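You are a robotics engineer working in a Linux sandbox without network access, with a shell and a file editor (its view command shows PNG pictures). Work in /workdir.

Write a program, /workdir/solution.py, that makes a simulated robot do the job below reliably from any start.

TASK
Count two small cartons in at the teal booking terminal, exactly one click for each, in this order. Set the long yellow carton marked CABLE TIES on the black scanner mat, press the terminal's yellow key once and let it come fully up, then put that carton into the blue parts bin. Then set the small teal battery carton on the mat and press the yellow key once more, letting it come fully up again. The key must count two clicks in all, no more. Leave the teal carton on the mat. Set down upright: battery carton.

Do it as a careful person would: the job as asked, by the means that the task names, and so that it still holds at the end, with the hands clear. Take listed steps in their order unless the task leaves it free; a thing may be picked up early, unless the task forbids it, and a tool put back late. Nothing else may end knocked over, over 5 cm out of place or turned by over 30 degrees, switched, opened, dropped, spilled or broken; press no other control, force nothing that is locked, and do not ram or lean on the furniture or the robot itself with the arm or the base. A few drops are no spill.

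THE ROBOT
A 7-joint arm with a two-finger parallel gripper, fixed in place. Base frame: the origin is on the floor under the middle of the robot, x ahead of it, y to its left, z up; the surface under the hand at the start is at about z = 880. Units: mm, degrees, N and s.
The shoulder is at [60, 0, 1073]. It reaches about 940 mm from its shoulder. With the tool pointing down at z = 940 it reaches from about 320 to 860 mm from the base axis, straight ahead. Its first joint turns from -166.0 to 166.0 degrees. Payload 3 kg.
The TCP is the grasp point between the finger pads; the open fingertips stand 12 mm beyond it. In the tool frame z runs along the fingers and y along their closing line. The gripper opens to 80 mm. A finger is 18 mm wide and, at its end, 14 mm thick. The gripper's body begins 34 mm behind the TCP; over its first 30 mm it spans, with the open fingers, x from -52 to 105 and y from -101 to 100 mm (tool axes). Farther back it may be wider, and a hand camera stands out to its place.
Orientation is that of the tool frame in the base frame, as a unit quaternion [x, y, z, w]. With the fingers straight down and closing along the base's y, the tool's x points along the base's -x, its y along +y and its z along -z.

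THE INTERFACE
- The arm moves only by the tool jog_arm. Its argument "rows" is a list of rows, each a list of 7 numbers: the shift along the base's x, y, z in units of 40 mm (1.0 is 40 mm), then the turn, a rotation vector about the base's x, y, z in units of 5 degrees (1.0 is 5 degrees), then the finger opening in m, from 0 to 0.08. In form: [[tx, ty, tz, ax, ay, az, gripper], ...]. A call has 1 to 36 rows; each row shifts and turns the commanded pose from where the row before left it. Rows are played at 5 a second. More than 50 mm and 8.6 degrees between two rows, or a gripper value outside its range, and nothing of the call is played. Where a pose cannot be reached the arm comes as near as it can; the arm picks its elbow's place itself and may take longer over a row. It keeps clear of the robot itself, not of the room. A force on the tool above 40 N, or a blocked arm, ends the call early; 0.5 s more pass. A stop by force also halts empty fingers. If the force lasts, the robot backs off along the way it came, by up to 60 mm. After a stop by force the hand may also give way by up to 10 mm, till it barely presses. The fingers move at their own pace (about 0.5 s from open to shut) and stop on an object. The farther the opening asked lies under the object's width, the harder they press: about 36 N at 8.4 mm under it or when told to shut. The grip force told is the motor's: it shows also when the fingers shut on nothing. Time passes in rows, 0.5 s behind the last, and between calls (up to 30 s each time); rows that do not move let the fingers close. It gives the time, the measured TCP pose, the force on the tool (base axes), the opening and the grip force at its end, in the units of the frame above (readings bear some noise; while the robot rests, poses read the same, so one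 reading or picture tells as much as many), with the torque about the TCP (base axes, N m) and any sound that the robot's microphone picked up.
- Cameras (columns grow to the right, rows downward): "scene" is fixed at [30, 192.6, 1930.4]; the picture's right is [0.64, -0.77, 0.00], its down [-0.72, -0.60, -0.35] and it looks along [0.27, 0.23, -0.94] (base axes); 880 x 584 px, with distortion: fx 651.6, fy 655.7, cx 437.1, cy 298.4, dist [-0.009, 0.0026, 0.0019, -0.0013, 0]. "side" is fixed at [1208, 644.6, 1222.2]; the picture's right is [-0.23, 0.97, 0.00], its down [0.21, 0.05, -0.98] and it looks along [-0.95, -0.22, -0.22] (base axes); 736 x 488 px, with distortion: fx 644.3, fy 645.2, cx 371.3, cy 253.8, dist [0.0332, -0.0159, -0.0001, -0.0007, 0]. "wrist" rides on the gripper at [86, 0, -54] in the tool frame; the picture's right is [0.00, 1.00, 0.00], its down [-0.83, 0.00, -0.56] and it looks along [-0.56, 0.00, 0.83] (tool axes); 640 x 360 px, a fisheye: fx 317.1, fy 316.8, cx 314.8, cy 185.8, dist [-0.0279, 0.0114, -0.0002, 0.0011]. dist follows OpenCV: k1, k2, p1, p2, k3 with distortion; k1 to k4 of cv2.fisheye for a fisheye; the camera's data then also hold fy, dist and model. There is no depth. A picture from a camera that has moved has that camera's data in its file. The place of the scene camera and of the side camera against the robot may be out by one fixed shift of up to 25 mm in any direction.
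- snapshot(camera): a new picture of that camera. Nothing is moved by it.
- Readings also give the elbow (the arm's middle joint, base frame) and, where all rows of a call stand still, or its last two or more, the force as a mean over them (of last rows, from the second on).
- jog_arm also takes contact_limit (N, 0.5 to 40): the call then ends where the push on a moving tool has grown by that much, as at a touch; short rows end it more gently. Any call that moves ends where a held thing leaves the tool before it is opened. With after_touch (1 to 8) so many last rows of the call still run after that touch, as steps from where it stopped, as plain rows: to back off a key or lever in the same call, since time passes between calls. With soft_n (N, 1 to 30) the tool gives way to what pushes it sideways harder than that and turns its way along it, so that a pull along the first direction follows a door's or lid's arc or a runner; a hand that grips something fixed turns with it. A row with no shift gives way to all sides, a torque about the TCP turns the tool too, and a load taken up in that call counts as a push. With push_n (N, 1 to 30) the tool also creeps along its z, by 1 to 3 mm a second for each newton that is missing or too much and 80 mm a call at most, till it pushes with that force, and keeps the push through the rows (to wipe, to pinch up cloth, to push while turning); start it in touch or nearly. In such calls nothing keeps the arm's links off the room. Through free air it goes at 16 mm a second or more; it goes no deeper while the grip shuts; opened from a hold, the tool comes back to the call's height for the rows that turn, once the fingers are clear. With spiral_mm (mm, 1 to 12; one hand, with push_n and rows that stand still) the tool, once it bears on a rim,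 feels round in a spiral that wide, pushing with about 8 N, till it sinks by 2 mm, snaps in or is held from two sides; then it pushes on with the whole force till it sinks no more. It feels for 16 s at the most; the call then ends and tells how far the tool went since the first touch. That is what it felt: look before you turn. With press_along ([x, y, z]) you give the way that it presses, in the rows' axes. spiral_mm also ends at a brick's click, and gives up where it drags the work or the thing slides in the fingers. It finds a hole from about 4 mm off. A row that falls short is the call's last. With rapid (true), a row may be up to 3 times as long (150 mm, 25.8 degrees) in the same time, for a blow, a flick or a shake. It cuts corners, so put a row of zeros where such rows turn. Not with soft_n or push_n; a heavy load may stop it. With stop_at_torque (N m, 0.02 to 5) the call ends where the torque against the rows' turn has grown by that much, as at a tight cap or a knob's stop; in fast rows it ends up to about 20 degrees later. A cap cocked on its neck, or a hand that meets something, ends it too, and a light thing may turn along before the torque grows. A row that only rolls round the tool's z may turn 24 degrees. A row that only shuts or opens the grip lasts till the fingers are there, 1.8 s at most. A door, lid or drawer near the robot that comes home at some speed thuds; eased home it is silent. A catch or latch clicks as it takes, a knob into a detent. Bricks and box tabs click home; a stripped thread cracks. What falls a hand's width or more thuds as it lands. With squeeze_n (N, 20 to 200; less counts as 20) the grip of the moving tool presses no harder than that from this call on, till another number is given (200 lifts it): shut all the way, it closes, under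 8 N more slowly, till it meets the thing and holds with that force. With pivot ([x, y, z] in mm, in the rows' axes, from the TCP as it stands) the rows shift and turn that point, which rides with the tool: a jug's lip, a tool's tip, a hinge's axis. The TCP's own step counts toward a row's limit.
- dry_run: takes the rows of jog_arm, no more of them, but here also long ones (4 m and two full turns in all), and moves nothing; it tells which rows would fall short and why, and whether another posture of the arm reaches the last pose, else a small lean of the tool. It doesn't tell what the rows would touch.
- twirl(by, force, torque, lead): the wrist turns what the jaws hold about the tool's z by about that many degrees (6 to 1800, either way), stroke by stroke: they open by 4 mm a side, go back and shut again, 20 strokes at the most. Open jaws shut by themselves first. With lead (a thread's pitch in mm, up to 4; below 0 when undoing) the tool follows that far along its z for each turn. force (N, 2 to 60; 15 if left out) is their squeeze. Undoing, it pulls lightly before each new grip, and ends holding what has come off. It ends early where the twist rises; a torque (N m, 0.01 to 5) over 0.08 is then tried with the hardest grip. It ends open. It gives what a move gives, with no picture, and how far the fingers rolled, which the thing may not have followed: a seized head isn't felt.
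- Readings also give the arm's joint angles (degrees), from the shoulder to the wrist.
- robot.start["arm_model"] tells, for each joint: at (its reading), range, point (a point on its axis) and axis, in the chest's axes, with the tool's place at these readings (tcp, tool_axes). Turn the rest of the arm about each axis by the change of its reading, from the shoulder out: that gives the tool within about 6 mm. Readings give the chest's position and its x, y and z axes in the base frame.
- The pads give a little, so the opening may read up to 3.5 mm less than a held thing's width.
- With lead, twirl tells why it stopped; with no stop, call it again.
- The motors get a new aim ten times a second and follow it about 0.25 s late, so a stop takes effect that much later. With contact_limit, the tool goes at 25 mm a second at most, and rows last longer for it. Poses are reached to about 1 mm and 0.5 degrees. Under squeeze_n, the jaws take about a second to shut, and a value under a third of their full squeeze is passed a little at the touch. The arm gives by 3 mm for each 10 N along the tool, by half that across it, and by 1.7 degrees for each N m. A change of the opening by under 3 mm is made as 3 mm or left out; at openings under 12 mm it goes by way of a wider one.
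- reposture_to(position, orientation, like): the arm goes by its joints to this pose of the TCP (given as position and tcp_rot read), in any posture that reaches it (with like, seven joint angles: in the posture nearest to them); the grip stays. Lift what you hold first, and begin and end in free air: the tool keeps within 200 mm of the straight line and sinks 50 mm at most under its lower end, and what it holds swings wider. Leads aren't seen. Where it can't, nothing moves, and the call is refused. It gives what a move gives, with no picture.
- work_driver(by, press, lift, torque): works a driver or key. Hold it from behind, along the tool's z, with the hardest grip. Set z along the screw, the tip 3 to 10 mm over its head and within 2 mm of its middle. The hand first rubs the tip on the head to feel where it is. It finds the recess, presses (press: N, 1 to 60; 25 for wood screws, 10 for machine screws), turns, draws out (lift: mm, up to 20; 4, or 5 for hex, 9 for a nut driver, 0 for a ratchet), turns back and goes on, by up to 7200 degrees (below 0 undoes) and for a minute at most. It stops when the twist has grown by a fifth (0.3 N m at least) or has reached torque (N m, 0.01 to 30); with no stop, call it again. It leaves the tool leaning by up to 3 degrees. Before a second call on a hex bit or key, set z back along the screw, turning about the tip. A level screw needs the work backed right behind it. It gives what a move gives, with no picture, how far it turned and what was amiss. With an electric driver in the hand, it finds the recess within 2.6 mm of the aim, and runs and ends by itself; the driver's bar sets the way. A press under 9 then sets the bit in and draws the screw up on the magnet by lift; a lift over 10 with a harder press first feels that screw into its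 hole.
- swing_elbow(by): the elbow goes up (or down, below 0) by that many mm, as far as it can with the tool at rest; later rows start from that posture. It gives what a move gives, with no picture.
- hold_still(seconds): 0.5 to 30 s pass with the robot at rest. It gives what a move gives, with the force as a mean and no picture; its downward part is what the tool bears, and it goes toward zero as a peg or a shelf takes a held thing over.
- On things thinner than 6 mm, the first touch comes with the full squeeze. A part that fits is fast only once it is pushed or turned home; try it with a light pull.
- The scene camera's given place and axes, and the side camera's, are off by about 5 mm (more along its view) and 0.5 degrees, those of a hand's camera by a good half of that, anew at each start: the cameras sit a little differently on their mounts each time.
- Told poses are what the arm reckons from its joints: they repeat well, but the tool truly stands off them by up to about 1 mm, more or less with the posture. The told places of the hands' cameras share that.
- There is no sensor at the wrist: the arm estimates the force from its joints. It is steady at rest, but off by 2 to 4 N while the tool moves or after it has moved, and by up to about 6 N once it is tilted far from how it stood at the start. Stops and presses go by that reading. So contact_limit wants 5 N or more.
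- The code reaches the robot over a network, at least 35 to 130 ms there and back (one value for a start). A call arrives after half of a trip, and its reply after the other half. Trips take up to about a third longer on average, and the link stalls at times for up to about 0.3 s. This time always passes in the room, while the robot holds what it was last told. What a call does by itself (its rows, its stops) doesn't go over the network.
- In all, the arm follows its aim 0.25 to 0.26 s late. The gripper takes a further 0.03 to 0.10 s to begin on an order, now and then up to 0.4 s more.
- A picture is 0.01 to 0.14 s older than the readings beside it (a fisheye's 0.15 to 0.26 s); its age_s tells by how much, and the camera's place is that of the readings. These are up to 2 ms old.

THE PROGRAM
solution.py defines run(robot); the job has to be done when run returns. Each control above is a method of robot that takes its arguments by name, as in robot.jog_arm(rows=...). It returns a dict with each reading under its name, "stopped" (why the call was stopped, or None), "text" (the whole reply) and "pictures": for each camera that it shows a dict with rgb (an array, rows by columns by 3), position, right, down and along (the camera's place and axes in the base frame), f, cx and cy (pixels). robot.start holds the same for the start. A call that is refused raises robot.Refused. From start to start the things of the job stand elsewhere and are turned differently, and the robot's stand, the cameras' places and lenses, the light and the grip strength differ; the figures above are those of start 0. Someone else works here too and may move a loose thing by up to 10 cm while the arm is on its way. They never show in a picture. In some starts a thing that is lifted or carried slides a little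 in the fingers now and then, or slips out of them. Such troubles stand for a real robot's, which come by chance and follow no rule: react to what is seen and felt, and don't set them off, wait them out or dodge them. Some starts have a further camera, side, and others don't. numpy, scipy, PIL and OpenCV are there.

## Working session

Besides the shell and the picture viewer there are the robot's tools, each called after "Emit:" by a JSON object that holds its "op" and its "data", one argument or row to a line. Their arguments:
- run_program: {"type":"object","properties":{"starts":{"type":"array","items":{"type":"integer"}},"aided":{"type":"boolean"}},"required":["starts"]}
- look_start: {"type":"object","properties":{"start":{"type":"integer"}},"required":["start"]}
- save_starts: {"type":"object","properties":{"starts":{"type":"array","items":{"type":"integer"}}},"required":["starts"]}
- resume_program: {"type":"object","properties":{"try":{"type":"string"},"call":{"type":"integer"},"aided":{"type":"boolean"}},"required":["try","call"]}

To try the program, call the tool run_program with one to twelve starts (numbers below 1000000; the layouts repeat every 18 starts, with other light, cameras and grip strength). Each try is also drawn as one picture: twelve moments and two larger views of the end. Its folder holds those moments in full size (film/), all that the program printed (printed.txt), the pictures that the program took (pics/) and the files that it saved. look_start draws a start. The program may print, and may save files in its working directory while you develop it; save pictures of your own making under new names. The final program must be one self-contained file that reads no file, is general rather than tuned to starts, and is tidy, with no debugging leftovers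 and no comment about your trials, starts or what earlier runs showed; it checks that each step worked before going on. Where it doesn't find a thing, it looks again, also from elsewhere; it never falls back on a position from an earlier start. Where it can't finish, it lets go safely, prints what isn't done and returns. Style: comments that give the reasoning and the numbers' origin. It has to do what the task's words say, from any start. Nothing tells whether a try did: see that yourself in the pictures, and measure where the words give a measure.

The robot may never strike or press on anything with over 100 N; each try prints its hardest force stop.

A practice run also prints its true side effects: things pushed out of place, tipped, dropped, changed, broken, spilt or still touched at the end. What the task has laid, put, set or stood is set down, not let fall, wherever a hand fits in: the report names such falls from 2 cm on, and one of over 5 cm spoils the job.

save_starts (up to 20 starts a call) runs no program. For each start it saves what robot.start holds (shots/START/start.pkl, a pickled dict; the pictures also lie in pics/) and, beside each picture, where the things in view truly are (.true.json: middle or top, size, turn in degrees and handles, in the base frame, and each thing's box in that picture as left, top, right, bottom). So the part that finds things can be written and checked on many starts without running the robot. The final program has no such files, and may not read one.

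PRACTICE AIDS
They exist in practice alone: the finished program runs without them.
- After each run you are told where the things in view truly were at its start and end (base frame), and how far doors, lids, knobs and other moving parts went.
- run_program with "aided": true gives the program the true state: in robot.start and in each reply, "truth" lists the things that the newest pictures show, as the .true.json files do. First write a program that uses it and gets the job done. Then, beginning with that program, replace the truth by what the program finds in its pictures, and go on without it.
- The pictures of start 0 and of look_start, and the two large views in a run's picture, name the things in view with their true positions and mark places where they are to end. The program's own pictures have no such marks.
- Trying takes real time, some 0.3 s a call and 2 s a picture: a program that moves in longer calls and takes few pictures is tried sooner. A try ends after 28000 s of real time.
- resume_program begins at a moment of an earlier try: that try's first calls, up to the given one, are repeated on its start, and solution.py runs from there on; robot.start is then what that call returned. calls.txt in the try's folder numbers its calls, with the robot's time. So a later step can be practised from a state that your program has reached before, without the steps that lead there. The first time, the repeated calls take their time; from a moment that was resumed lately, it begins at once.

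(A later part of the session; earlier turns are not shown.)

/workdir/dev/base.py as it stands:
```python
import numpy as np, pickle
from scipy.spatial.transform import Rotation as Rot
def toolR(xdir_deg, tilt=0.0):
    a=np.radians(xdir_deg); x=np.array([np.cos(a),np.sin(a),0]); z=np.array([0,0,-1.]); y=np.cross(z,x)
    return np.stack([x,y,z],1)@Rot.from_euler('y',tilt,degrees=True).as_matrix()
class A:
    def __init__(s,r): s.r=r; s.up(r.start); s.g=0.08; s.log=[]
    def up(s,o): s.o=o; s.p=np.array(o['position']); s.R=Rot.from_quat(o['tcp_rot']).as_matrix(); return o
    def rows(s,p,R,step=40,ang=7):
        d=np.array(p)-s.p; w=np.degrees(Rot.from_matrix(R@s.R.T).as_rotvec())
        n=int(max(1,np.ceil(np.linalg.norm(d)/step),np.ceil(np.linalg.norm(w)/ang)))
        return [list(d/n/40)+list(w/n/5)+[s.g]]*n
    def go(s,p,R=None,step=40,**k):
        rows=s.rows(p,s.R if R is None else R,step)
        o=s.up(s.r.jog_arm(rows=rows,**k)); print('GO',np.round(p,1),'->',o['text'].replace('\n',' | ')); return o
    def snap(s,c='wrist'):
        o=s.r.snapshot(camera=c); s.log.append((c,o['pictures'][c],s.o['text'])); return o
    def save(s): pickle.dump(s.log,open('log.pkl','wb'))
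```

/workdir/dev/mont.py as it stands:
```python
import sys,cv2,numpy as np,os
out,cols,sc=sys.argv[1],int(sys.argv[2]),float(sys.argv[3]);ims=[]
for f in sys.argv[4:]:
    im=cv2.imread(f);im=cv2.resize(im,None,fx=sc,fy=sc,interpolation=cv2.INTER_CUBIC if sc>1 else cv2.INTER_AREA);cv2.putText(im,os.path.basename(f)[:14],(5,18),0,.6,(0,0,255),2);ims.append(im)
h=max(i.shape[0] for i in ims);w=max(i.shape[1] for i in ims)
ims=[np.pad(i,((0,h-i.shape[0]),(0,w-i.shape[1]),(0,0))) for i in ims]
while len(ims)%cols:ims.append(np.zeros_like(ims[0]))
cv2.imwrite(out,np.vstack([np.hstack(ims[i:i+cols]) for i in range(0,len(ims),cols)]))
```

View /workdir/v/a.png

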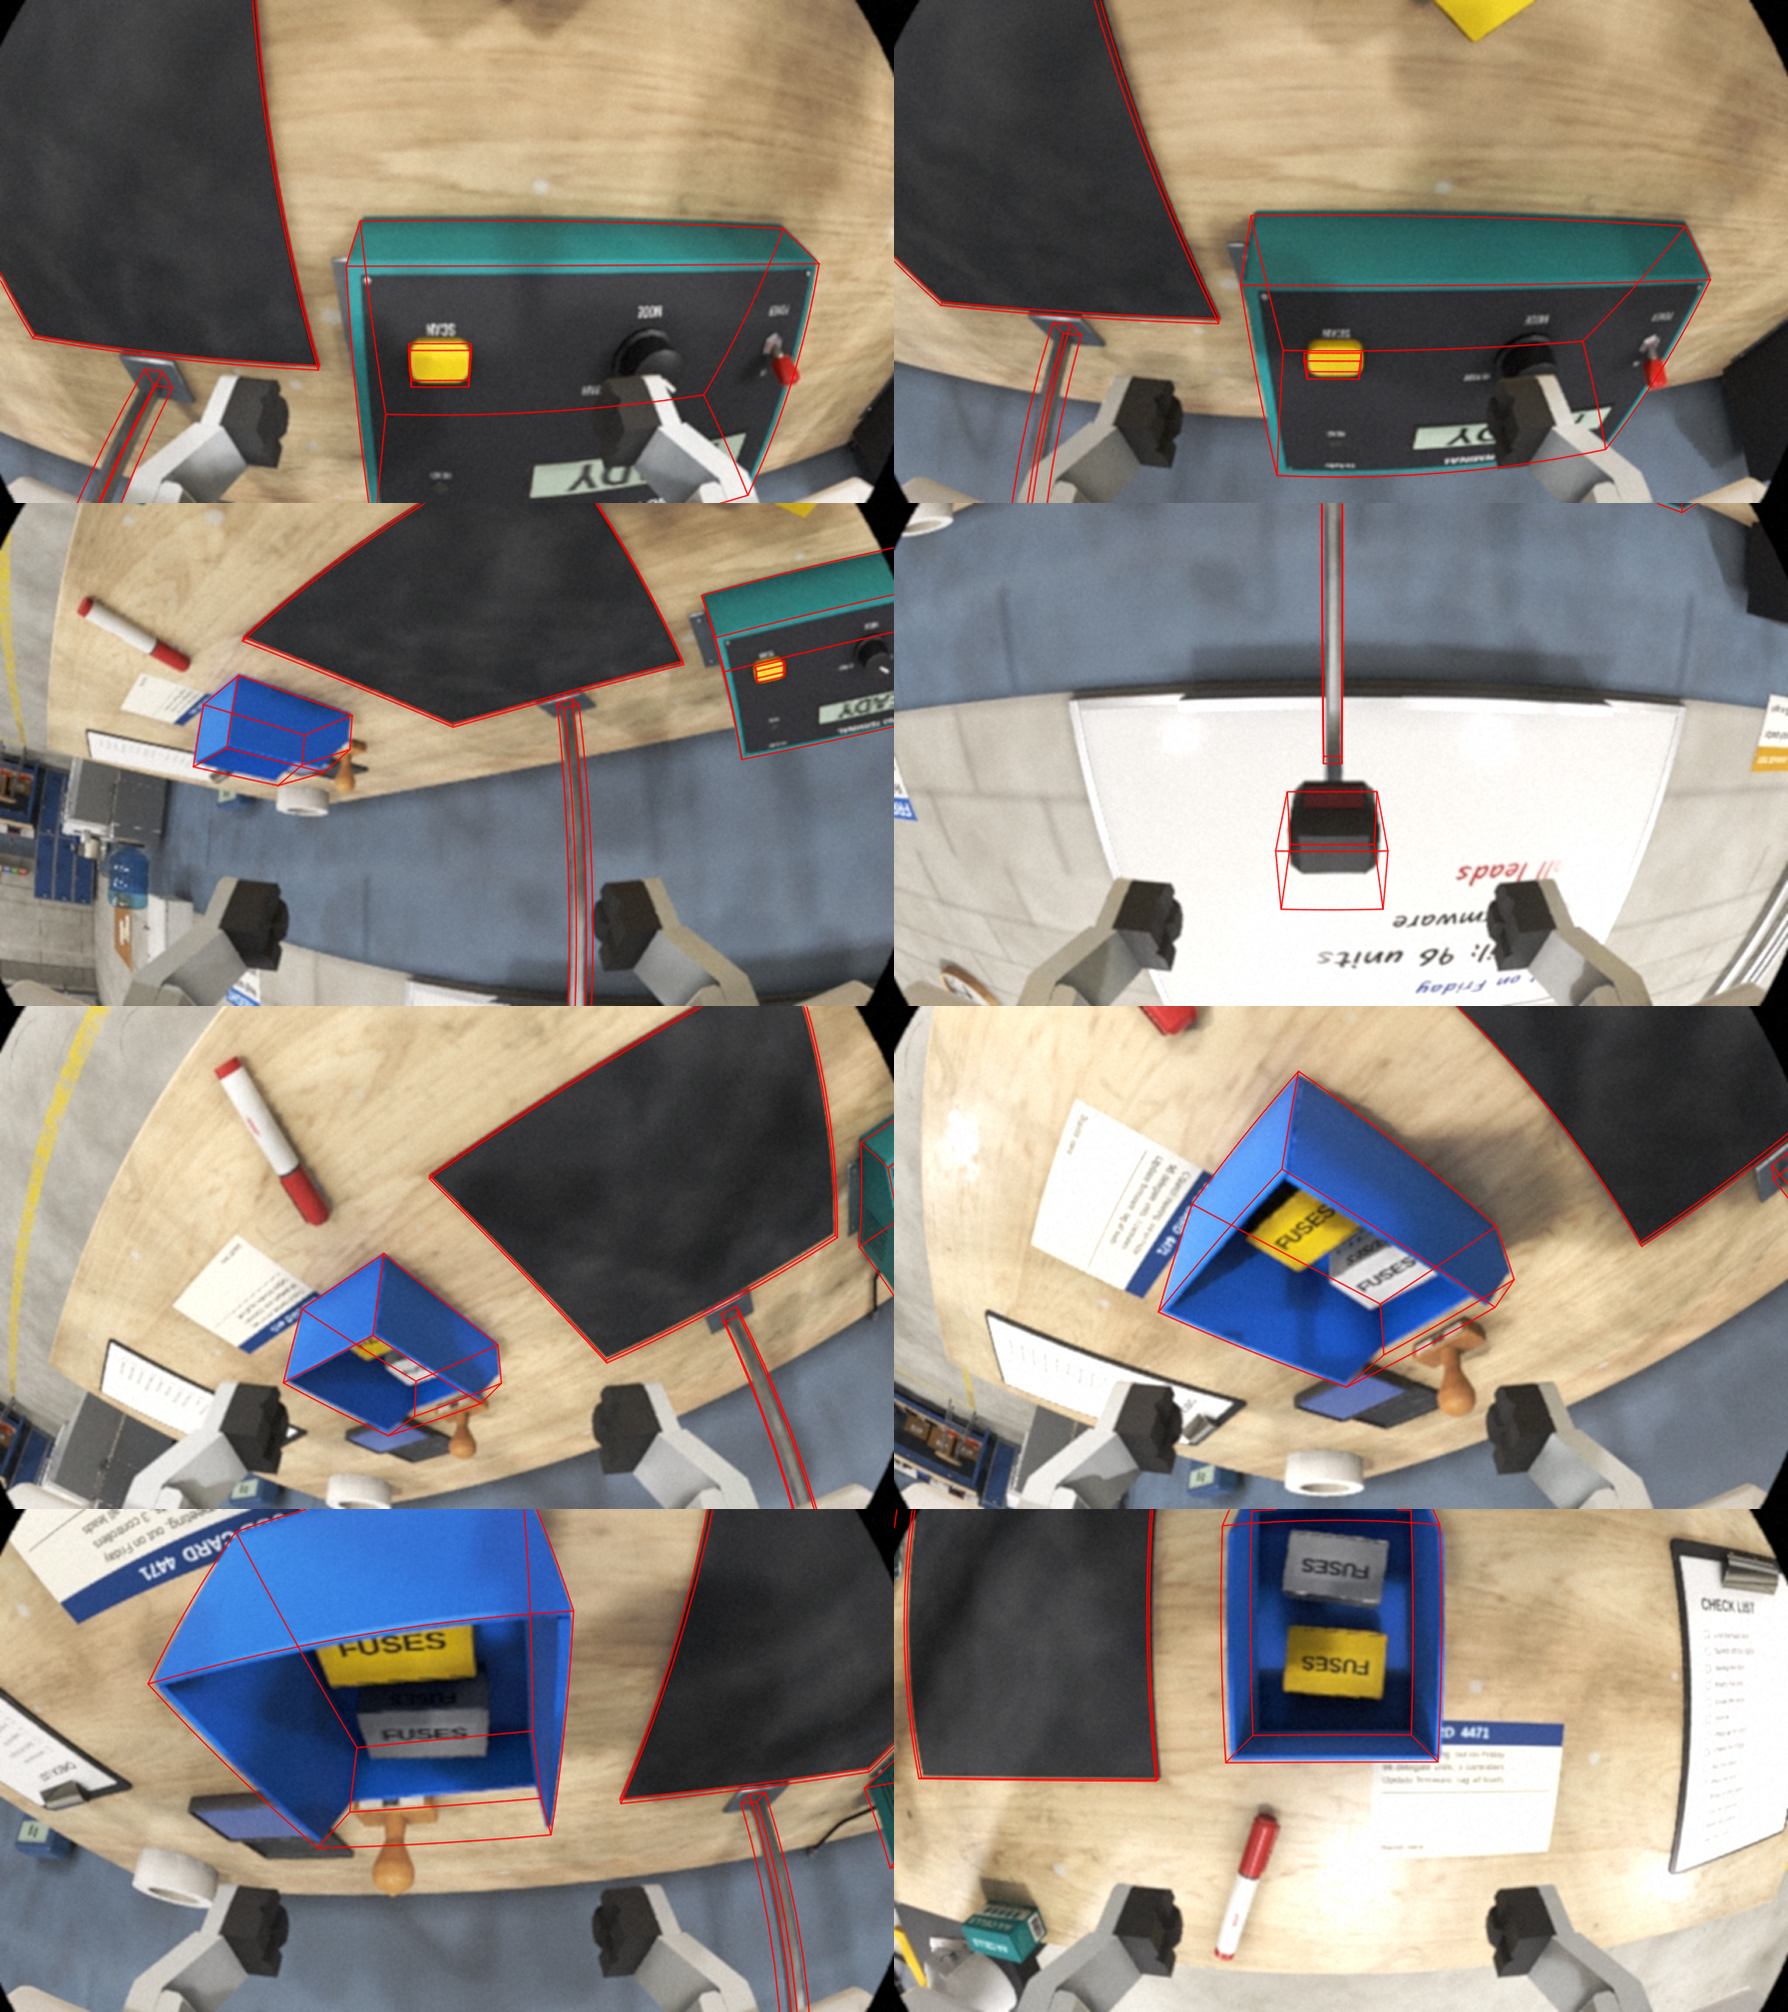

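```bash
cd /workdir; cat dev/base.py > solution.py; cat >> solution.py <<'E'
def short(o):
    return {k:v for k,v in o.items() if k not in('text','truth','pictures','chest position','chest axes','elbow','joint angles','tcp_rot',"joints allow a turn about the tool's z of")}
def key(o):
    return [t['now'] for t in o.get('truth',[]) if 'key' in t['name']]
def run(robot):
    a=A(robot)
    ax=np.array([0,.351,-.936]); K=np.array([190,658,942.])
    a.g=0.0
    R=toolR(90,20.5)
    a.go([190,560,1100],toolR(130,10))
    a.go(K-ax*80,R); a.snap()
    a.go(K-ax*17,R); a.snap(); a.snap('side')
    for i in range(20):
        o=a.up(robot.jog_arm(rows=[list(ax*.8/40)+[0,0,0,0]])); print(i,round((a.p-K)@ax,2),round(np.array(o['wrist_force'])@ax,1),key(o),short(o))
        if np.array(o['wrist_force'])@ax<-25: break
    a.snap('scene');a.snap('side')
    for i in range(10):
        o=a.up(robot.jog_arm(rows=[list(-ax*1.5/40)+[0,0,0,0]])); print(i,round((a.p-K)@ax,2),round(np.array(o['wrist_force'])@ax,1),key(o),short(o))
    a.go(K-ax*80,R); a.snap();a.snap('scene')
    a.go(K-ax*20,R)
    o=a.up(robot.jog_arm(rows=[list(ax*1/40)+[0,0,0,0]]*25+[list(-ax*10/40)+[0,0,0,0]]*2,contact_limit=15,after_touch=2)); print(short(o),o['text'])
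    a.go(K-ax*80,R); a.snap()
    a.g=.08
    a.go([135,452,1020],toolR(47+180-180,0));a.snap()
    a.go([135,452,908])
    o=a.up(robot.jog_arm(rows=[[0]*7],squeeze_n=20));print(short(o)); a.g=0
    o=a.up(robot.jog_arm(rows=[[0]*7]*2));print(short(o));a.snap()
    a.go([135,452,960]);a.snap()
    o=a.up(robot.hold_still(seconds=1));print(short(o))
    o=a.up(robot.jog_arm(rows=[[0,0,-40/40,0,0,0,0]]));print(short(o))
    o=a.up(robot.jog_arm(rows=[[0,0,-2/40,0,0,0,0]]*12,contact_limit=5));print(short(o))
    a.g=.062
    o=a.up(robot.jog_arm(rows=[[0]*6+[.062]]));print(short(o))
    a.go([135,452,1000]);a.snap()
    a.save()
E
```

```text
(no output)
```

Emit:
{"op": "run_program", "data": {
  "starts": [0],
  "aided": true
}}

```text
start 0: the program ran to its end; ended at 58 s after 59 calls; force stops 0; side effects: none; picture: runs/003_start0/film.png
truly, at the start (base frame, mm): cable tie box middle [135.0, 452.0, 900.0], turned 47.0 degrees; scanner mat top [420.0, 578.0, 884.0], turned 0.0 degrees; booking terminal scan key middle [190.0, 660.0, 938.0], slid to -0.0 (shut 0.0, open 3.0); parts bin middle [700.0, 540.0, 920.0], turned 180.0 degrees; battery box middle [372.0, 278.0, 907.0], turned -177.0 degrees; tagged direct box middle [0.0, 378.0, 905.0], turned 0.0 degrees; booking terminal power switch middle [0.0, 667.0, 955.0], turned to 50.0 degrees (shut 0.0, open 50.0); tagged network switch middle [-230.0, 398.0, 895.0], turned 5.0 degrees; booking terminal mode dial middle [90.0, 662.0, 947.0], turned to 0.0 degrees (shut 0.0, open 100.0)
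truly, at the end (base frame, mm): cable tie box middle [116.0, 385.0, 900.0], turned 43.0 degrees; scanner mat top [420.0, 578.0, 884.0], turned 0.0 degrees; booking terminal scan key middle [190.0, 660.0, 938.0], slid to -0.0 (shut 0.0, open 3.0); parts bin middle [700.0, 540.0, 920.0], turned 180.0 degrees; battery box middle [372.0, 278.0, 907.0], turned -177.0 degrees; tagged direct box middle [0.0, 378.0, 905.0], turned 0.0 degrees; booking terminal mode dial middle [90.0, 662.0, 947.0], turned to 0.0 degrees (shut 0.0, open 100.0); booking terminal power switch middle [0.0, 667.0, 955.0], turned to 50.0 degrees (shut 0.0, open 50.0); tagged network switch middle [-230.0, 398.0, 895.0], turned 5.0 degrees
truly, parts that move: booking terminal scan key slides from 0 (shut) to 3 (open) mm: -0 at the start, -0 to -0 on the way, -0 at the end; booking terminal power switch turns from 0 (shut) to 50 (open) degrees: 50 at the start, 50 to 50 on the way, 50 at the end; booking terminal mode dial turns from 0 (shut) to 100 (open) degrees: 0 at the start, 0 to 0 on the way, 0 at the end
ition: [135.5, 451.3, 907.0] | tcp_rot: [0.579, 0.804, 0.088, -0.107] | wrist_force: [0.4, -0.2, -1.2] | moment: [0.08, -0.05, 0.04] | opening: 80.0 | finger_force: 0.0 | joint angles: [-4.7, -21.8, 90.4, 149.1, 63.8, 29.4, 103.7] | elbow: [-51.0, 92.0, 1366.1] | joints allow a turn about the tool's z of: [10.0, -330.0] | chest position: [-0.1, 0.0, 1072.9] | chest axes: [[1.0, 0.0, 0.0], [0.0, 1.0, -0.0001], [0.0, 0.0001, 1.0]]
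{'stopped': None, 't': 48.1, 'position': [135.8, 451.8, 907.7], 'wrist_force': [1.4, -0.2, -1.3], 'mean force': [1.1, -0.3, -0.87], 'moment': [0.07, -0.01, 0.0], 'opening': 0.0, 'finger_force': 20.6}
{'stopped': None, 't': 49.1, 'position': [135.8, 451.9, 907.8], 'wrist_force': [1.4, -0.2, -1.2], 'mean force': [1.37, -0.14, -1.22], 'moment': [0.07, -0.01, 0.0], 'opening': 0.0, 'finger_force': 20.5}
GO [135 452 960] -> t: 50.3 | position: [134.2, 452.1, 960.2] | tcp_rot: [0.579, 0.804, 0.087, -0.106] | wrist_force: [1.4, 0.9, -1.8] | moment: [-0.1, -0.04, -0.11] | opening: 0.0 | finger_force: 20.5 | joint angles: [9.1, -29.4, 73.3, 148.5, 59.1, 40.1, 108.6] | elbow: [-85.1, 57.0, 1360.0] | joints allow a turn about the tool's z of: [0.0, -340.0] | chest position: [-0.1, -0.1, 1072.9] | chest axes: [[1.0, 0.0, 0.0], [0.0, 1.0, 0.0], [0.0, 0.0, 1.0]]
{'stopped': None, 't': 52.0, 'position': [134.5, 452.1, 960.1], 'wrist_force': [1.4, 0.9, -1.8], 'mean force': [1.43, 0.89, -1.79], 'moment': [-0.1, -0.04, -0.11], 'opening': 0.0, 'finger_force': 19.7}
{'stopped': None, 't': 52.8, 'position': [135.6, 452.4, 920.3], 'wrist_force': [1.2, -0.5, 0.8], 'moment': [-0.04, -0.06, 0.02], 'opening': 0.0, 'finger_force': 20.1}
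{'stopped': None, 't': 55.7, 'position': [135.0, 452.7, 895.9], 'wrist_force': [3.0, -0.7, -0.3], 'moment': [-0.02, 0.11, 0.15], 'opening': 0.0, 'finger_force': 19.9}
{'stopped': None, 't': 56.9, 'position': [135.1, 452.5, 895.9], 'wrist_force': [3.0, -0.8, -0.3], 'mean force': [2.98, -0.76, -0.36], 'moment': [-0.01, 0.11, 0.15], 'opening': 62.0, 'finger_force': 0.1}
GO [ 135  452 1000] -> t: 58.1 | position: [135.0, 450.8, 1000.1] | tcp_rot: [0.58, 0.803, 0.087, -0.106] | wrist_force: [1.7, 0.9, -1.4] | moment: [-0.16, 0.06, -0.08] | opening: 62.0 | finger_force: 0.1 | joint angles: [15.3, -33.0, 64.1, 147.5, 54.6, 46.3, 112.1] | elbow: [-96.8, 34.2, 1358.1] | joints allow a turn about the tool's z of: [0.0, -350.0] | chest position: [0.0, -0.1, 1072.9] | chest axes: [[1.0, 0.0, -0.0002], [0.0, 1.0, 0.0], [0.0002, 0.0, 1.0]]
```

```bash
cd /workdir; D=$(ls -d runs/* | tail -1); echo $D; ls $D/pics | grep png | tr '\n' ' '; cut -c1-330 $D/printed.txt
```

```text
runs/003_start0
000_scene.png 000_side.png 000_wrist.png 003_wrist.png 006_wrist.png 007_side.png 030_scene.png 031_side.png 044_wrist.png 045_scene.png 050_wrist.png 052_wrist.png 057_wrist.png 059_wrist.png 066_wrist.png GO [ 190  560 1100] -> t: 2.4 | position: [177.9, 555.5, 1106.0] | tcp_rot: [0.401, 0.912, 0.034, -0.075] | wrist_force: [0.9, -0.2, -0.2] | moment: [-0.09, -0.1, 0.0] | opening: 0.0 | finger_force: 18.7 | joint angles: [61.2, -0.8, 14.6, 115.7, 9.2, 60.1, 119.0] | elbow: [77.8, 75.9, 1389.9] | out of reach, approached as far as
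GO [ 190.   629.9 1016.9] -> t: 3.2 | position: [177.4, 555.4, 1106.1] | tcp_rot: [0.401, 0.913, 0.034, -0.075] | wrist_force: [0.8, -0.4, -0.1] | moment: [-0.08, -0.1, -0.01] | opening: 0.0 | finger_force: 18.2 | joint angles: [61.2, -0.8, 14.6, 115.7, 9.2, 60.1, 119.0] | elbow: [77.8, 75.9, 1389.9] | out of reach, approached a
GO [190.  652.  957.9] -> t: 8.5 | position: [185.1, 610.5, 1021.1] | tcp_rot: [0.579, 0.804, 0.086, -0.106] | wrist_force: [2.3, -0.5, 0.1] | moment: [0.06, 0.16, 0.03] | opening: 0.0 | finger_force: 18.0 | joint angles: [-36.5, -28.1, 107.4, 115.2, 46.8, 50.4, 118.7] | elbow: [-30.2, 164.9, 1339.9] | out of reach, approached a
0 -89.81 -1.3 [-0.0] {'stopped': None, 't': 9.5, 'position': [184.9, 610.4, 1020.1], 'wrist_force': [2.4, -0.8, 1.1], 'moment': [0.08, 0.18, 0.04], 'opening': 0.0, 'finger_force': 18.1}
1 -88.91 1.0 [-0.0] {'stopped': None, 't': 10.3, 'position': [184.5, 611.1, 1019.4], 'wrist_force': [2.8, 0.6, -0.8], 'moment': [0.01, 0.21, 0.06], 'opening': 0.0, 'finger_force': 18.4}
2 -87.67 0.4 [-0.0] {'stopped': None, 't': 11.1, 'position': [185.1, 611.7, 1018.3], 'wrist_force': [2.4, 0.2, -0.3], 'moment': [0.0, 0.22, 0.09], 'opening': 0.0, 'finger_force': 18.2}
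3 -87.36 -0.5 [-0.0] {'stopped': None, 't': 11.8, 'position': [184.8, 611.5, 1017.9], 'wrist_force': [1.6, -1.7, -0.1], 'moment': [0.23, 0.19, 0.11], 'opening': 0.0, 'finger_force': 18.3}
4 -87.36 -0.5 [-0.0] {'stopped': None, 't': 12.6, 'position': [184.8, 611.5, 1017.9], 'wrist_force': [1.7, -1.7, -0.1], 'moment': [0.23, 0.19, 0.11], 'opening': 0.0, 'finger_force': 18.4}
5 -85.87 -1.4 [-0.0] {'stopped': None, 't': 13.4, 'position': [185.0, 612.3, 1016.6], 'wrist_force': [-0.5, -1.1, 1.1], 'moment': [0.11, -0.07, 0.01], 'opening': 0.0, 'finger_force': 18.1}
6 -85.87 -1.4 [-0.0] {'stopped': None, 't': 14.2, 'position': [185.0, 612.3, 1016.6], 'wrist_force': [-0.4, -1.1, 1.1], 'moment': [0.12, -0.07, 0.01], 'opening': 0.0, 'finger_force': 18.1}
7 -84.78 -0.1 [-0.0] {'stopped': None, 't': 15.0, 'position': [185.1, 612.2, 1015.4], 'wrist_force': [-0.4, -0.3, 0.0], 'moment': [0.08, -0.05, 0.02], 'opening': 0.0, 'finger_force': 18.7}
8 -83.26 0.2 [-0.0] {'stopped': None, 't': 15.8, 'position': [185.4, 613.6, 1014.3], 'wrist_force': [1.8, -0.7, -0.5], 'moment': [0.07, 0.15, -0.02], 'opening': 0.0, 'finger_force': 18.3}
9 -82.54 1.1 [-0.0] {'stopped': None, 't': 16.6, 'position': [185.1, 613.5, 1013.5], 'wrist_force': [3.2, 0.5, -1.0], 'moment': [-0.04, 0.29, 0.06], 'opening': 0.0, 'finger_force': 18.2}
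10 -82.54 1.1 [-0.0] {'stopped': None, 't': 17.4, 'position': [185.0, 613.5, 1013.5], 'wrist_force': [3.1, 0.4, -1.0], 'moment': [-0.03, 0.28, 0.06], 'opening': 0.0, 'finger_force': 18.5}
11 -81.54 1.0 [-0.0] {'stopped': None, 't': 18.1, 'position': [185.1, 613.7, 1012.5], 'wrist_force': [2.6, 0.2, -1.0], 'moment': [0.0, 0.22, 0.07], 'opening': 0.0, 'finger_force': 18.0}
12 -80.07 0.4 [-0.0] {'stopped': None, 't': 18.9, 'position': [184.3, 614.4, 1011.2], 'wrist_force': [0.8, -0.8, -0.7], 'moment': [0.12, 0.07, 0.0], 'opening': 0.0, 'finger_force': 18.3}
13 -79.99 0.4 [-0.0] {'stopped': None, 't': 19.7, 'position': [185.5, 614.9, 1011.3], 'wrist_force': [0.0, -1.2, -0.9], 'moment': [0.11, -0.07, -0.04], 'opening': 0.0, 'finger_force': 18.5}
14 -78.78 0.5 [-0.0] {'stopped': None, 't': 20.5, 'position': [185.5, 614.9, 1010.0], 'wrist_force': [0.7, -1.3, -1.0], 'moment': [0.13, 0.0, 0.04], 'opening': 0.0, 'finger_force': 18.6}
15 -78.23 1.9 [-0.0] {'stopped': None, 't': 21.3, 'position': [185.1, 615.4, 1009.6], 'wrist_force': [0.8, -1.0, -2.4], 'moment': [0.12, 0.05, -0.01], 'opening': 0.0, 'finger_force': 18.2}
16 -77.44 0.4 [-0.0] {'stopped': None, 't': 22.1, 'position': [185.2, 615.5, 1008.8], 'wrist_force': [2.0, -0.4, -0.6], 'moment': [-0.03, 0.2, 0.04], 'opening': 0.0, 'finger_force': 18.1}
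17 -77.14 1.3 [-0.0] {'stopped': None, 't': 22.9, 'position': [184.3, 616.1, 1008.7], 'wrist_force': [2.0, -0.4, -1.5], 'moment': [0.04, 0.21, 0.04], 'opening': 0.0, 'finger_force': 18.5}
18 -76.27 0.1 [-0.0] {'stopped': None, 't': 23.7, 'position': [184.5, 615.9, 1007.7], 'wrist_force': [2.8, -1.2, -0.6], 'moment': [0.12, 0.23, 0.11], 'opening': 0.0, 'finger_force': 18.4}
19 -75.02 -0.6 [-0.0] {'stopped': None, 't': 24.5, 'position': [185.2, 616.8, 1006.7], 'wrist_force': [2.3, -1.1, 0.2], 'moment': [0.05, 0.17, 0.06], 'opening': 0.0, 'finger_force': 18.4}
0 -76.65 0.8 [-0.0] {'stopped': None, 't': 25.4, 'position': [184.5, 615.9, 1008.1], 'wrist_force': [1.1, -1.5, -1.4], 'moment': [0.2, 0.1, -0.04], 'opening': 0.0, 'finger_force': 18.6}
1 -78.05 1.1 [-0.0] {'stopped': None, 't': 26.2, 'position': [184.7, 615.9, 1009.6], 'wrist_force': [0.7, -1.5, -1.7], 'moment': [0.17, 0.09, -0.08], 'opening': 0.0, 'finger_force': 18.2}
2 -79.54 1.3 [-0.0] {'stopped': None, 't': 27.0, 'position': [185.1, 615.4, 1011.0], 'wrist_force': [0.7, -0.3, -1.5], 'moment': [0.0, 0.04, -0.06], 'opening': 0.0, 'finger_force': 18.1}
3 -81.03 0.6 [-0.0] {'stopped': None, 't': 27.8, 'position': [184.8, 614.6, 1012.3], 'wrist_force': [0.0, 0.2, -0.6], 'moment': [-0.03, -0.08, -0.05], 'opening': 0.0, 'finger_force': 18.0}
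4 -82.58 0.7 [-0.0] {'stopped': None, 't': 28.6, 'position': [184.1, 614.2, 1013.8], 'wrist_force': [2.4, -0.8, -1.0], 'moment': [0.11, 0.18, 0.01], 'opening': 0.0, 'finger_force': 18.0}
5 -83.89 1.1 [-0.0] {'stopped': None, 't': 29.4, 'position': [184.5, 613.4, 1014.9], 'wrist_force': [1.8, -0.2, -1.3], 'moment': [0.03, 0.14, -0.05], 'opening': 0.0, 'finger_force': 18.3}
6 -85.28 1.4 [-0.0] {'stopped': None, 't': 30.2, 'position': [184.7, 613.7, 1016.5], 'wrist_force': [1.7, 1.0, -1.1], 'moment': [-0.09, 0.12, -0.09], 'opening': 0.0, 'finger_force': 18.3}
7 -86.56 1.5 [-0.0] {'stopped': None, 't': 31.0, 'position': [185.4, 613.0, 1017.6], 'wrist_force': [2.9, 0.2, -1.5], 'moment': [-0.05, 0.26, -0.08], 'opening': 0.0, 'finger_force': 18.1}
8 -88.69 0.3 [-0.0] {'stopped': None, 't': 31.8, 'position': [184.7, 612.0, 1019.5], 'wrist_force': [1.5, -0.8, -0.6], 'moment': [-0.04, 0.15, -0.1], 'opening': 0.0, 'finger_force': 18.1}
9 -89.62 0.3 [-0.0] {'stopped': None, 't': 32.6, 'position': [184.4, 612.0, 1020.5], 'wrist_force': [0.7, -1.6, -0.9], 'moment': [0.02, 0.05, -0.14], 'opening': 0.0, 'finger_force': 18.3}
GO [ 190.   629.9 1016.9] -> t: 33.4 | position: [184.4, 612.1, 1020.5] | tcp_rot: [0.579, 0.804, 0.087, -0.107] | wrist_force: [0.7, -1.6, -0.9] | moment: [0.02, 0.04, -0.14] | opening: 0.0 | finger_force: 18.7 | joint angles: [-36.7, -28.6, 107.5, 114.9, 47.3, 50.6, 118.5] | elbow: [-32.1, 166.9, 1339.0] | out of reach, approa
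GO [190.  651.  960.7] -> t: 34.3 | position: [184.4, 612.1, 1020.5] | tcp_rot: [0.579, 0.804, 0.087, -0.107] | wrist_force: [0.8, -1.6, -0.8] | moment: [0.02, 0.05, -0.14] | opening: 0.0 | finger_force: 18.0 | joint angles: [-36.7, -28.6, 107.5, 114.9, 47.3, 50.6, 118.5] | elbow: [-32.1, 166.9, 1339.0] | out of reach, approache
{'stopped': None, 't': 40.7, 'position': [184.5, 614.5, 1017.0], 'wrist_force': [0.2, -0.4, -1.0], 'moment': [0.01, -0.01, -0.11], 'opening': 0.0, 'finger_force': 18.5} t: 40.7
position: [184.5, 614.5, 1017.0]
tcp_rot: [0.579, 0.804, 0.087, -0.106]
wrist_force: [0.2, -0.4, -1.0]
moment: [0.01, -0.01, -0.11]
opening: 0.0
finger_force: 18.5
joint angles: [-38.1, -28.3, 109.2, 114.6, 46.9, 49.9, 118.8]
elbow: [-28.9, 168.7, 1338.1]
joints allow a turn about the tool's z of: [0.0, -340.0]
chest position: [-0.1, -0.1, 1072.9]
chest axes: [[1.0, 0.0, 0.0], [0.0, 1.0, 0.0], [0.0, 0.0, 1.0]]
GO [ 190.   629.9 1016.9] -> t: 41.5 | position: [184.5, 614.6, 1017.0] | tcp_rot: [0.579, 0.804, 0.087, -0.106] | wrist_force: [0.2, -0.5, -1.0] | moment: [0.01, -0.01, -0.11] | opening: 0.0 | finger_force: 18.5 | joint angles: [-38.1, -28.3, 109.3, 114.6, 46.9, 49.9, 118.8] | elbow: [-28.9, 168.7, 1338.1] | out of reach, appro
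GO [ 135  452 1020] -> t: 42.4 | position: [184.5, 614.6, 1017.0] | tcp_rot: [0.579, 0.804, 0.087, -0.106] | wrist_force: [0.2, -0.4, -1.0] | moment: [0.0, -0.01, -0.1] | opening: 80.0 | finger_force: 0.2 | joint angles: [-38.1, -28.3, 109.3, 114.6, 46.9, 49.9, 118.8] | elbow: [-28.9, 168.7, 1338.1] | out of reach, approached as
GO [135 452 908] -> t: 44.3 | position: [135.5, 451.3, 907.0] | tcp_rot: [0.579, 0.804, 0.088, -0.107] | wrist_force: [0.4, -0.2, -1.2] | moment: [0.08, -0.05, 0.04] | opening: 80.0 | finger_force: 0.0 | joint angles: [-4.7, -21.8, 90.4, 149.1, 63.8, 29.4, 103.7] | elbow: [-51.0, 92.0, 1366.1] | joints allow a turn about the too
{'stopped': None, 't': 48.1, 'position': [135.8, 451.8, 907.7], 'wrist_force': [1.4, -0.2, -1.3], 'mean force': [1.1, -0.3, -0.87], 'moment': [0.07, -0.01, 0.0], 'opening': 0.0, 'finger_force': 20.6}
{'stopped': None, 't': 49.1, 'position': [135.8, 451.9, 907.8], 'wrist_force': [1.4, -0.2, -1.2], 'mean force': [1.37, -0.14, -1.22], 'moment': [0.07, -0.01, 0.0], 'opening': 0.0, 'finger_force': 20.5}
GO [135 452 960] -> t: 50.3 | position: [134.2, 452.1, 960.2] | tcp_rot: [0.579, 0.804, 0.087, -0.106] | wrist_force: [1.4, 0.9, -1.8] | moment: [-0.1, -0.04, -0.11] | opening: 0.0 | finger_force: 20.5 | joint angles: [9.1, -29.4, 73.3, 148.5, 59.1, 40.1, 108.6] | elbow: [-85.1, 57.0, 1360.0] | joints allow a turn about the tool
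{'stopped': None, 't': 52.0, 'position': [134.5, 452.1, 960.1], 'wrist_force': [1.4, 0.9, -1.8], 'mean force': [1.43, 0.89, -1.79], 'moment': [-0.1, -0.04, -0.11], 'opening': 0.0, 'finger_force': 19.7}
{'stopped': None, 't': 52.8, 'position': [135.6, 452.4, 920.3], 'wrist_force': [1.2, -0.5, 0.8], 'moment': [-0.04, -0.06, 0.02], 'opening': 0.0, 'finger_force': 20.1}
{'stopped': None, 't': 55.7, 'position': [135.0, 452.7, 895.9], 'wrist_force': [3.0, -0.7, -0.3], 'moment': [-0.02, 0.11, 0.15], 'opening': 0.0, 'finger_force': 19.9}
{'stopped': None, 't': 56.9, 'position': [135.1, 452.5, 895.9], 'wrist_force': [3.0, -0.8, -0.3], 'mean force': [2.98, -0.76, -0.36], 'moment': [-0.01, 0.11, 0.15], 'opening': 62.0, 'finger_force': 0.1}
GO [ 135  452 1000] -> t: 58.1 | position: [135.0, 450.8, 1000.1] | tcp_rot: [0.58, 0.803, 0.087, -0.106] | wrist_force: [1.7, 0.9, -1.4] | moment: [-0.16, 0.06, -0.08] | opening: 62.0 | finger_force: 0.1 | joint angles: [15.3, -33.0, 64.1, 147.5, 54.6, 46.3, 112.1] | elbow: [-96.8, 34.2, 1358.1] | joints allow a turn about the 
```

```bash
cd /workdir; P=runs/003_start0/pics; python3 dev/mont.py v/a.png 3 0.8 $P/{003_wrist,030_scene,045_scene,050_wrist,052_wrist,057_wrist}.png; grep -o "out of reach[^|]*|" runs/003_start0/printed.txt | head -3
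```

```text
out of reach, approached as far as the arm can: row 8 (row 8: joint 7 at its end (1 is at the shoulder); short by 14.0 mm and 2.0 degrees) |
out of reach, approached as far as the arm can: row 1 (row 1: joint 7 at its end (1 is at the shoulder); short by 17.0 mm and 6.0 degrees) |
out of reach, approached as far as the arm can: row 5 (row 5: the arm would meet the robot's body; short by 25.0 mm and 6.0 degrees) |
```

View /workdir/v/a.png

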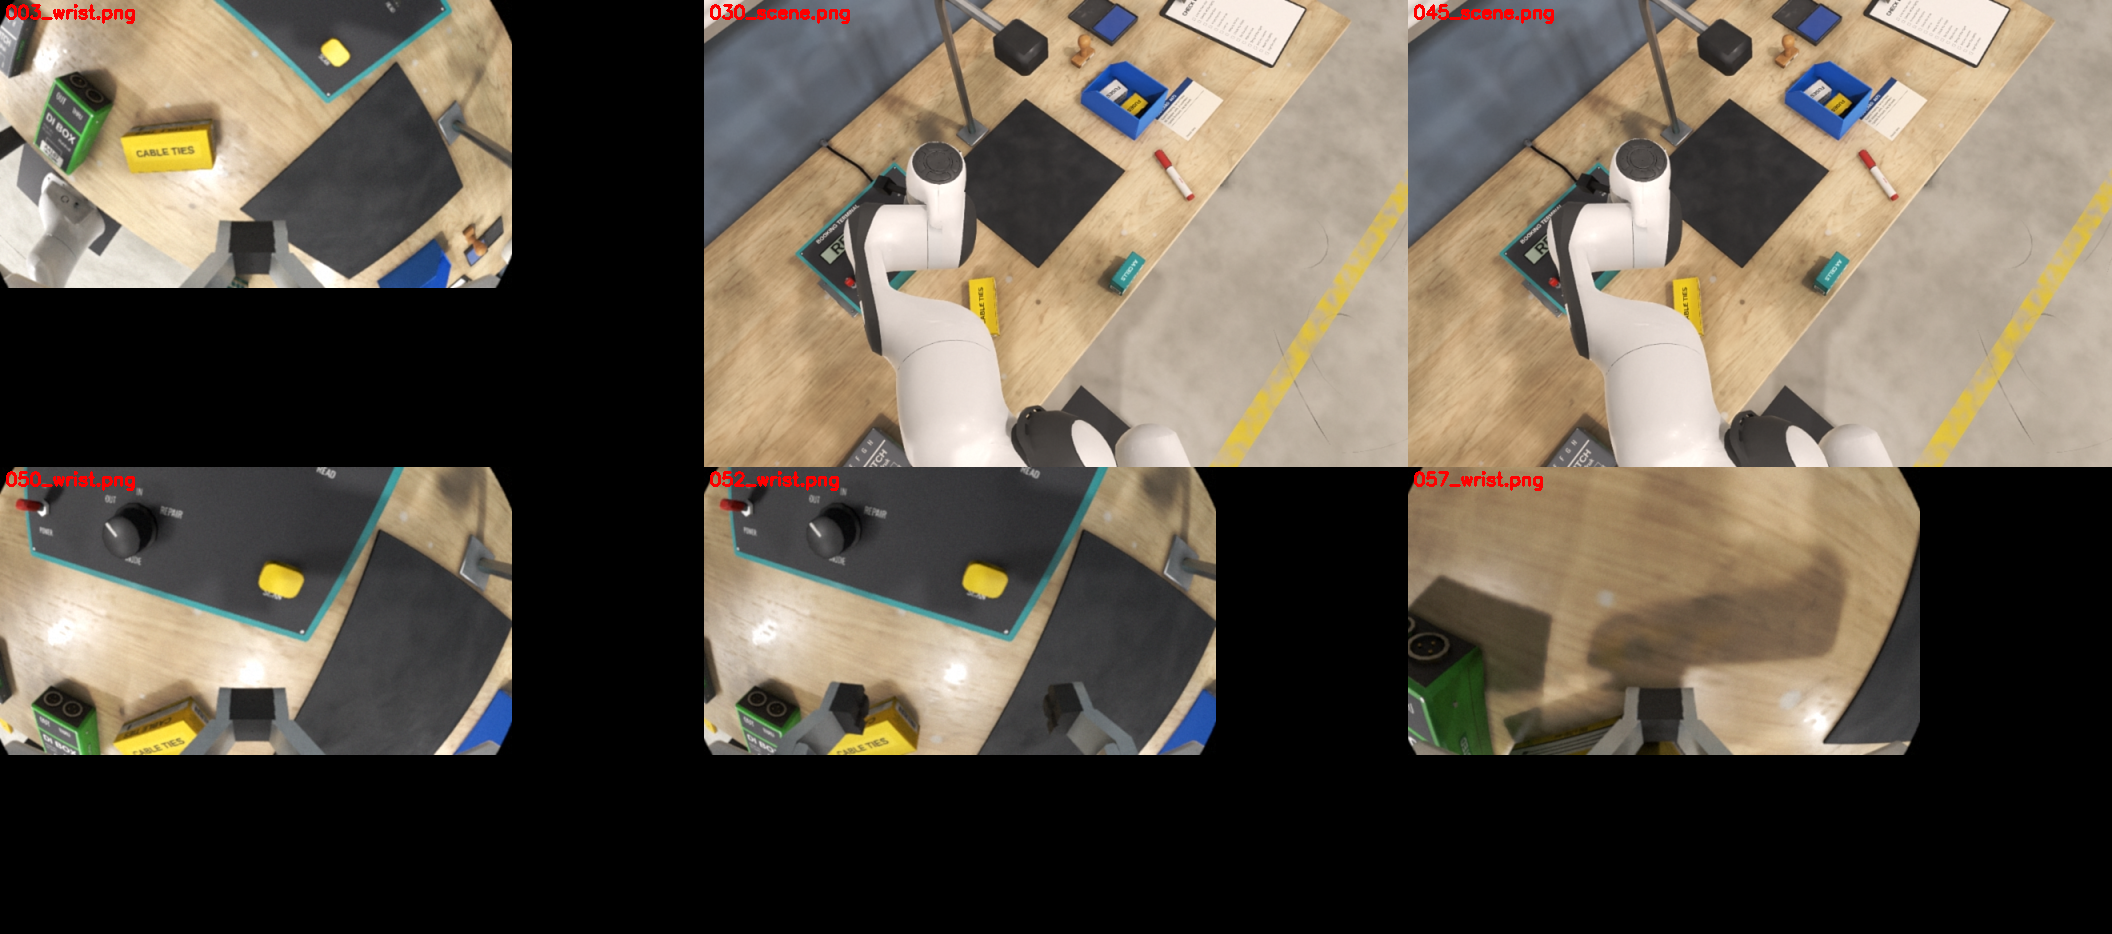

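```bash
cd /workdir; cat dev/base.py > solution.py; cat >> solution.py <<'E'
def short(o):
    return {k:v for k,v in o.items() if k not in('text','truth','pictures','chest position','chest axes','elbow','joint angles','tcp_rot','moment','position',"joints allow a turn about the tool's z of")}
def key(o):
    return [t['now'] for t in o.get('truth',[]) if 'key' in t['name']]
def run(robot):
    a=A(robot)
    ax=np.array([0,.351,-.936]); K=np.array([190,658,942.])
    a.g=0.0
    R=toolR(270,-20.5)
    a.go([150,520,1100],toolR(250,-10))
    a.go(K-ax*80,R); a.snap()
    a.go(K-ax*17,R); a.snap(); a.snap('side')
    for i in range(20):
        o=a.up(robot.jog_arm(rows=[list(ax*1/40)+[0,0,0,0]])); print(i,round((a.p-K)@ax,2),round(np.array(o['wrist_force'])@ax,1),key(o),short(o))
        if np.array(o['wrist_force'])@ax<-20: break
    a.snap('scene');a.snap('side');a.snap()
    for i in range(8):
        o=a.up(robot.jog_arm(rows=[list(-ax*1.5/40)+[0,0,0,0]])); print(i,round((a.p-K)@ax,2),round(np.array(o['wrist_force'])@ax,1),key(o),short(o))
    a.go(K-ax*80,R); a.snap();a.snap('side')
    a.go(K-ax*20,R)
    o=a.up(robot.jog_arm(rows=[list(ax*1/40)+[0,0,0,0]]*25+[list(-ax*10/40)+[0,0,0,0]]*2,contact_limit=12,after_touch=2)); print(short(o))
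    a.go(K-ax*80,R); a.snap()
    a.g=.08
    a.go([135,452,1020],toolR(227,0));o=a.snap()
    c=[t for t in o['truth'] if 'cable' in t['name']][0];print(c)
    a.go(c['centre'][:2]+[960],toolR(c['yaw']+180,0));o=a.snap()
    c=[t for t in o['truth'] if 'cable' in t['name']][0];print(c)
    a.go(c['centre'][:2]+[960],toolR(c['yaw']+180,0));o=a.snap()
    a.go(c['centre'][:2]+[906]);a.snap()
    o=a.up(robot.jog_arm(rows=[[0]*7],squeeze_n=20));print(short(o)); a.g=0
    a.snap()
    a.go(a.p+[0,0,52]);a.snap()
    o=a.up(robot.hold_still(seconds=1));print(short(o))
    o=a.up(robot.jog_arm(rows=[[0,0,-40/40,0,0,0,0]]));print(short(o))
    o=a.up(robot.jog_arm(rows=[[0,0,-2/40,0,0,0,0]]*12,contact_limit=5));print(short(o),a.p)
    a.g=.062
    o=a.up(robot.jog_arm(rows=[[0]*6+[.062]]));print(short(o))
    a.go(a.p+[0,0,90]);a.snap()
    a.save()
E
```

```text
(no output)
```

Emit:
{"op": "run_program", "data": {
  "starts": [0],
  "aided": true
}}

```text
start 0: the program ran to its end; ended at 51 s after 61 calls; force stops 1, the hardest at 113 N; side effects: none; picture: runs/004_start0/film.png
truly, at the start (base frame, mm): cable tie box middle [135.0, 452.0, 900.0], turned 47.0 degrees; scanner mat top [420.0, 578.0, 884.0], turned 0.0 degrees; booking terminal scan key middle [190.0, 660.0, 938.0], slid to -0.0 (shut 0.0, open 3.0); parts bin middle [700.0, 540.0, 920.0], turned 180.0 degrees; battery box middle [372.0, 278.0, 907.0], turned -177.0 degrees; tagged direct box middle [0.0, 378.0, 905.0], turned 0.0 degrees; booking terminal power switch middle [0.0, 667.0, 955.0], turned to 50.0 degrees (shut 0.0, open 50.0); tagged network switch middle [-230.0, 398.0, 895.0], turned 5.0 degrees; booking terminal mode dial middle [90.0, 662.0, 947.0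], turned to 0.0 degrees (shut 0.0, open 100.0)
truly, at the end (base frame, mm): cable tie box middle [134.0, 452.0, 900.0], turned 47.0 degrees; scanner mat top [420.0, 578.0, 884.0], turned 0.0 degrees; booking terminal scan key middle [190.0, 660.0, 938.0], slid to -0.0 (shut 0.0, open 3.0); parts bin middle [700.0, 540.0, 920.0], turned 180.0 degrees; battery box middle [372.0, 278.0, 907.0], turned -177.0 degrees; tagged direct box middle [0.0, 378.0, 905.0], turned 0.0 degrees; booking terminal mode dial middle [90.0, 662.0, 947.0], turned to 0.0 degrees (shut 0.0, open 100.0); booking terminal power switch middle [0.0, 667.0, 955.0], turned to 50.0 degrees (shut 0.0, open 50.0); tagged network switch middle [-230.0, 398.0, 895.0], turned 5.0 degrees
truly, parts that move: booking terminal scan key slides from 0 (shut) to 3 (open) mm: -0 at the start, -0 to 3 on the way, -0 at the end; booking terminal power switch turns from 0 (shut) to 50 (open) degrees: 50 at the start, 50 to 50 on the way, 50 at the end; booking terminal mode dial turns from 0 (shut) to 100 (open) degrees: 0 at the start, 0 to 0 on the way, 0 at the end
[0.0, -0.2, 1073.0] | chest axes: [[1.0, 0.0, 0.0], [0.0, 1.0, 0.0], [0.0, 0.0, 1.0]]
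{'stopped': None, 't': 43.3, 'wrist_force': [0.0, 0.0, -0.5], 'mean force': [0.08, -0.2, -0.43], 'opening': 49.5, 'finger_force': 17.9}
GO [134.8 452.6 957.8] -> t: 44.5 | position: [134.5, 452.3, 958.1] | tcp_rot: [-0.399, 0.917, 0.0, 0.001] | wrist_force: [1.3, -0.7, -1.5] | moment: [0.08, 0.04, -0.22] | opening: 39.4 | finger_force: 0.0 | joint angles: [70.4, -5.6, 10.3, 143.6, 1.4, 41.8, 32.6] | elbow: [62.9, 52.1, 1395.0] | joints allow a turn about the tool's z of: [80.0, -240.0] | chest position: [0.0, -0.2, 1073.0] | chest axes: [[1.0, 0.0, 0.0], [0.0, 1.0, 0.0001], [0.0, -0.0001, 1.0]] | stopped in row 2: the held thing left the tool; the commanded pose is now the measured one
{'stopped': None, 't': 46.2, 'wrist_force': [1.3, -1.0, -1.1], 'mean force': [1.28, -1.06, -1.12], 'opening': 0.0, 'finger_force': 28.3}
{'stopped': 'stopped in row 1: the force on the tool passed its limit at 113 N (the readings are from after the stop); the commanded pose is now the measured one', 't': 47.2, 'wrist_force': [0.9, 1.2, 0.3], 'opening': 0.0, 'finger_force': 28.0, 'stops so far': '1, the hardest at 113 N', 'stopped in row 1': 'the force on the tool passed its limit at 113 N (the readings are from after the stop); the commanded pose is now the measured one'}
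{'stopped': "stopped in row 3: the force on the tool changed by as much as was asked; the commanded pose now lies on the row's line, as far along as the tool got", 't': 48.3, 'wrist_force': [0.8, 0.6, 2.3], 'opening': 0.0, 'finger_force': 28.5, 'stops so far': '1, the hardest at 113 N', 'stopped in row 3': "the force on the tool changed by as much as was asked; the commanded pose now lies on the row's line, as far along as the tool got"} [134.4 452.8 931.8]
{'stopped': None, 't': 49.5, 'wrist_force': [0.7, 1.7, 0.6], 'mean force': [0.78, 1.57, 0.64], 'opening': 62.0, 'finger_force': 0.0, 'stops so far': '1, the hardest at 113 N'}
GO [ 134.4  452.7 1021.8] -> t: 50.7 | position: [134.3, 452.0, 1021.7] | tcp_rot: [-0.399, 0.917, 0.0, 0.001] | wrist_force: [1.9, 1.5, 0.0] | moment: [-0.22, 0.1, -0.15] | opening: 62.0 | finger_force: 0.1 | joint angles: [69.4, -12.0, 11.0, 139.7, 2.8, 52.1, 31.5] | elbow: [50.0, 18.1, 1399.1] | joints allow a turn about the tool's z of: [90.0, -240.0] | chest position: [0.0, -0.1, 1073.0] | chest axes: [[1.0, 0.0, 0.0], [0.0, 1.0, 0.0], [0.0, 0.0, 1.0]] | stops so far: 1, the hardest at 113 N
```

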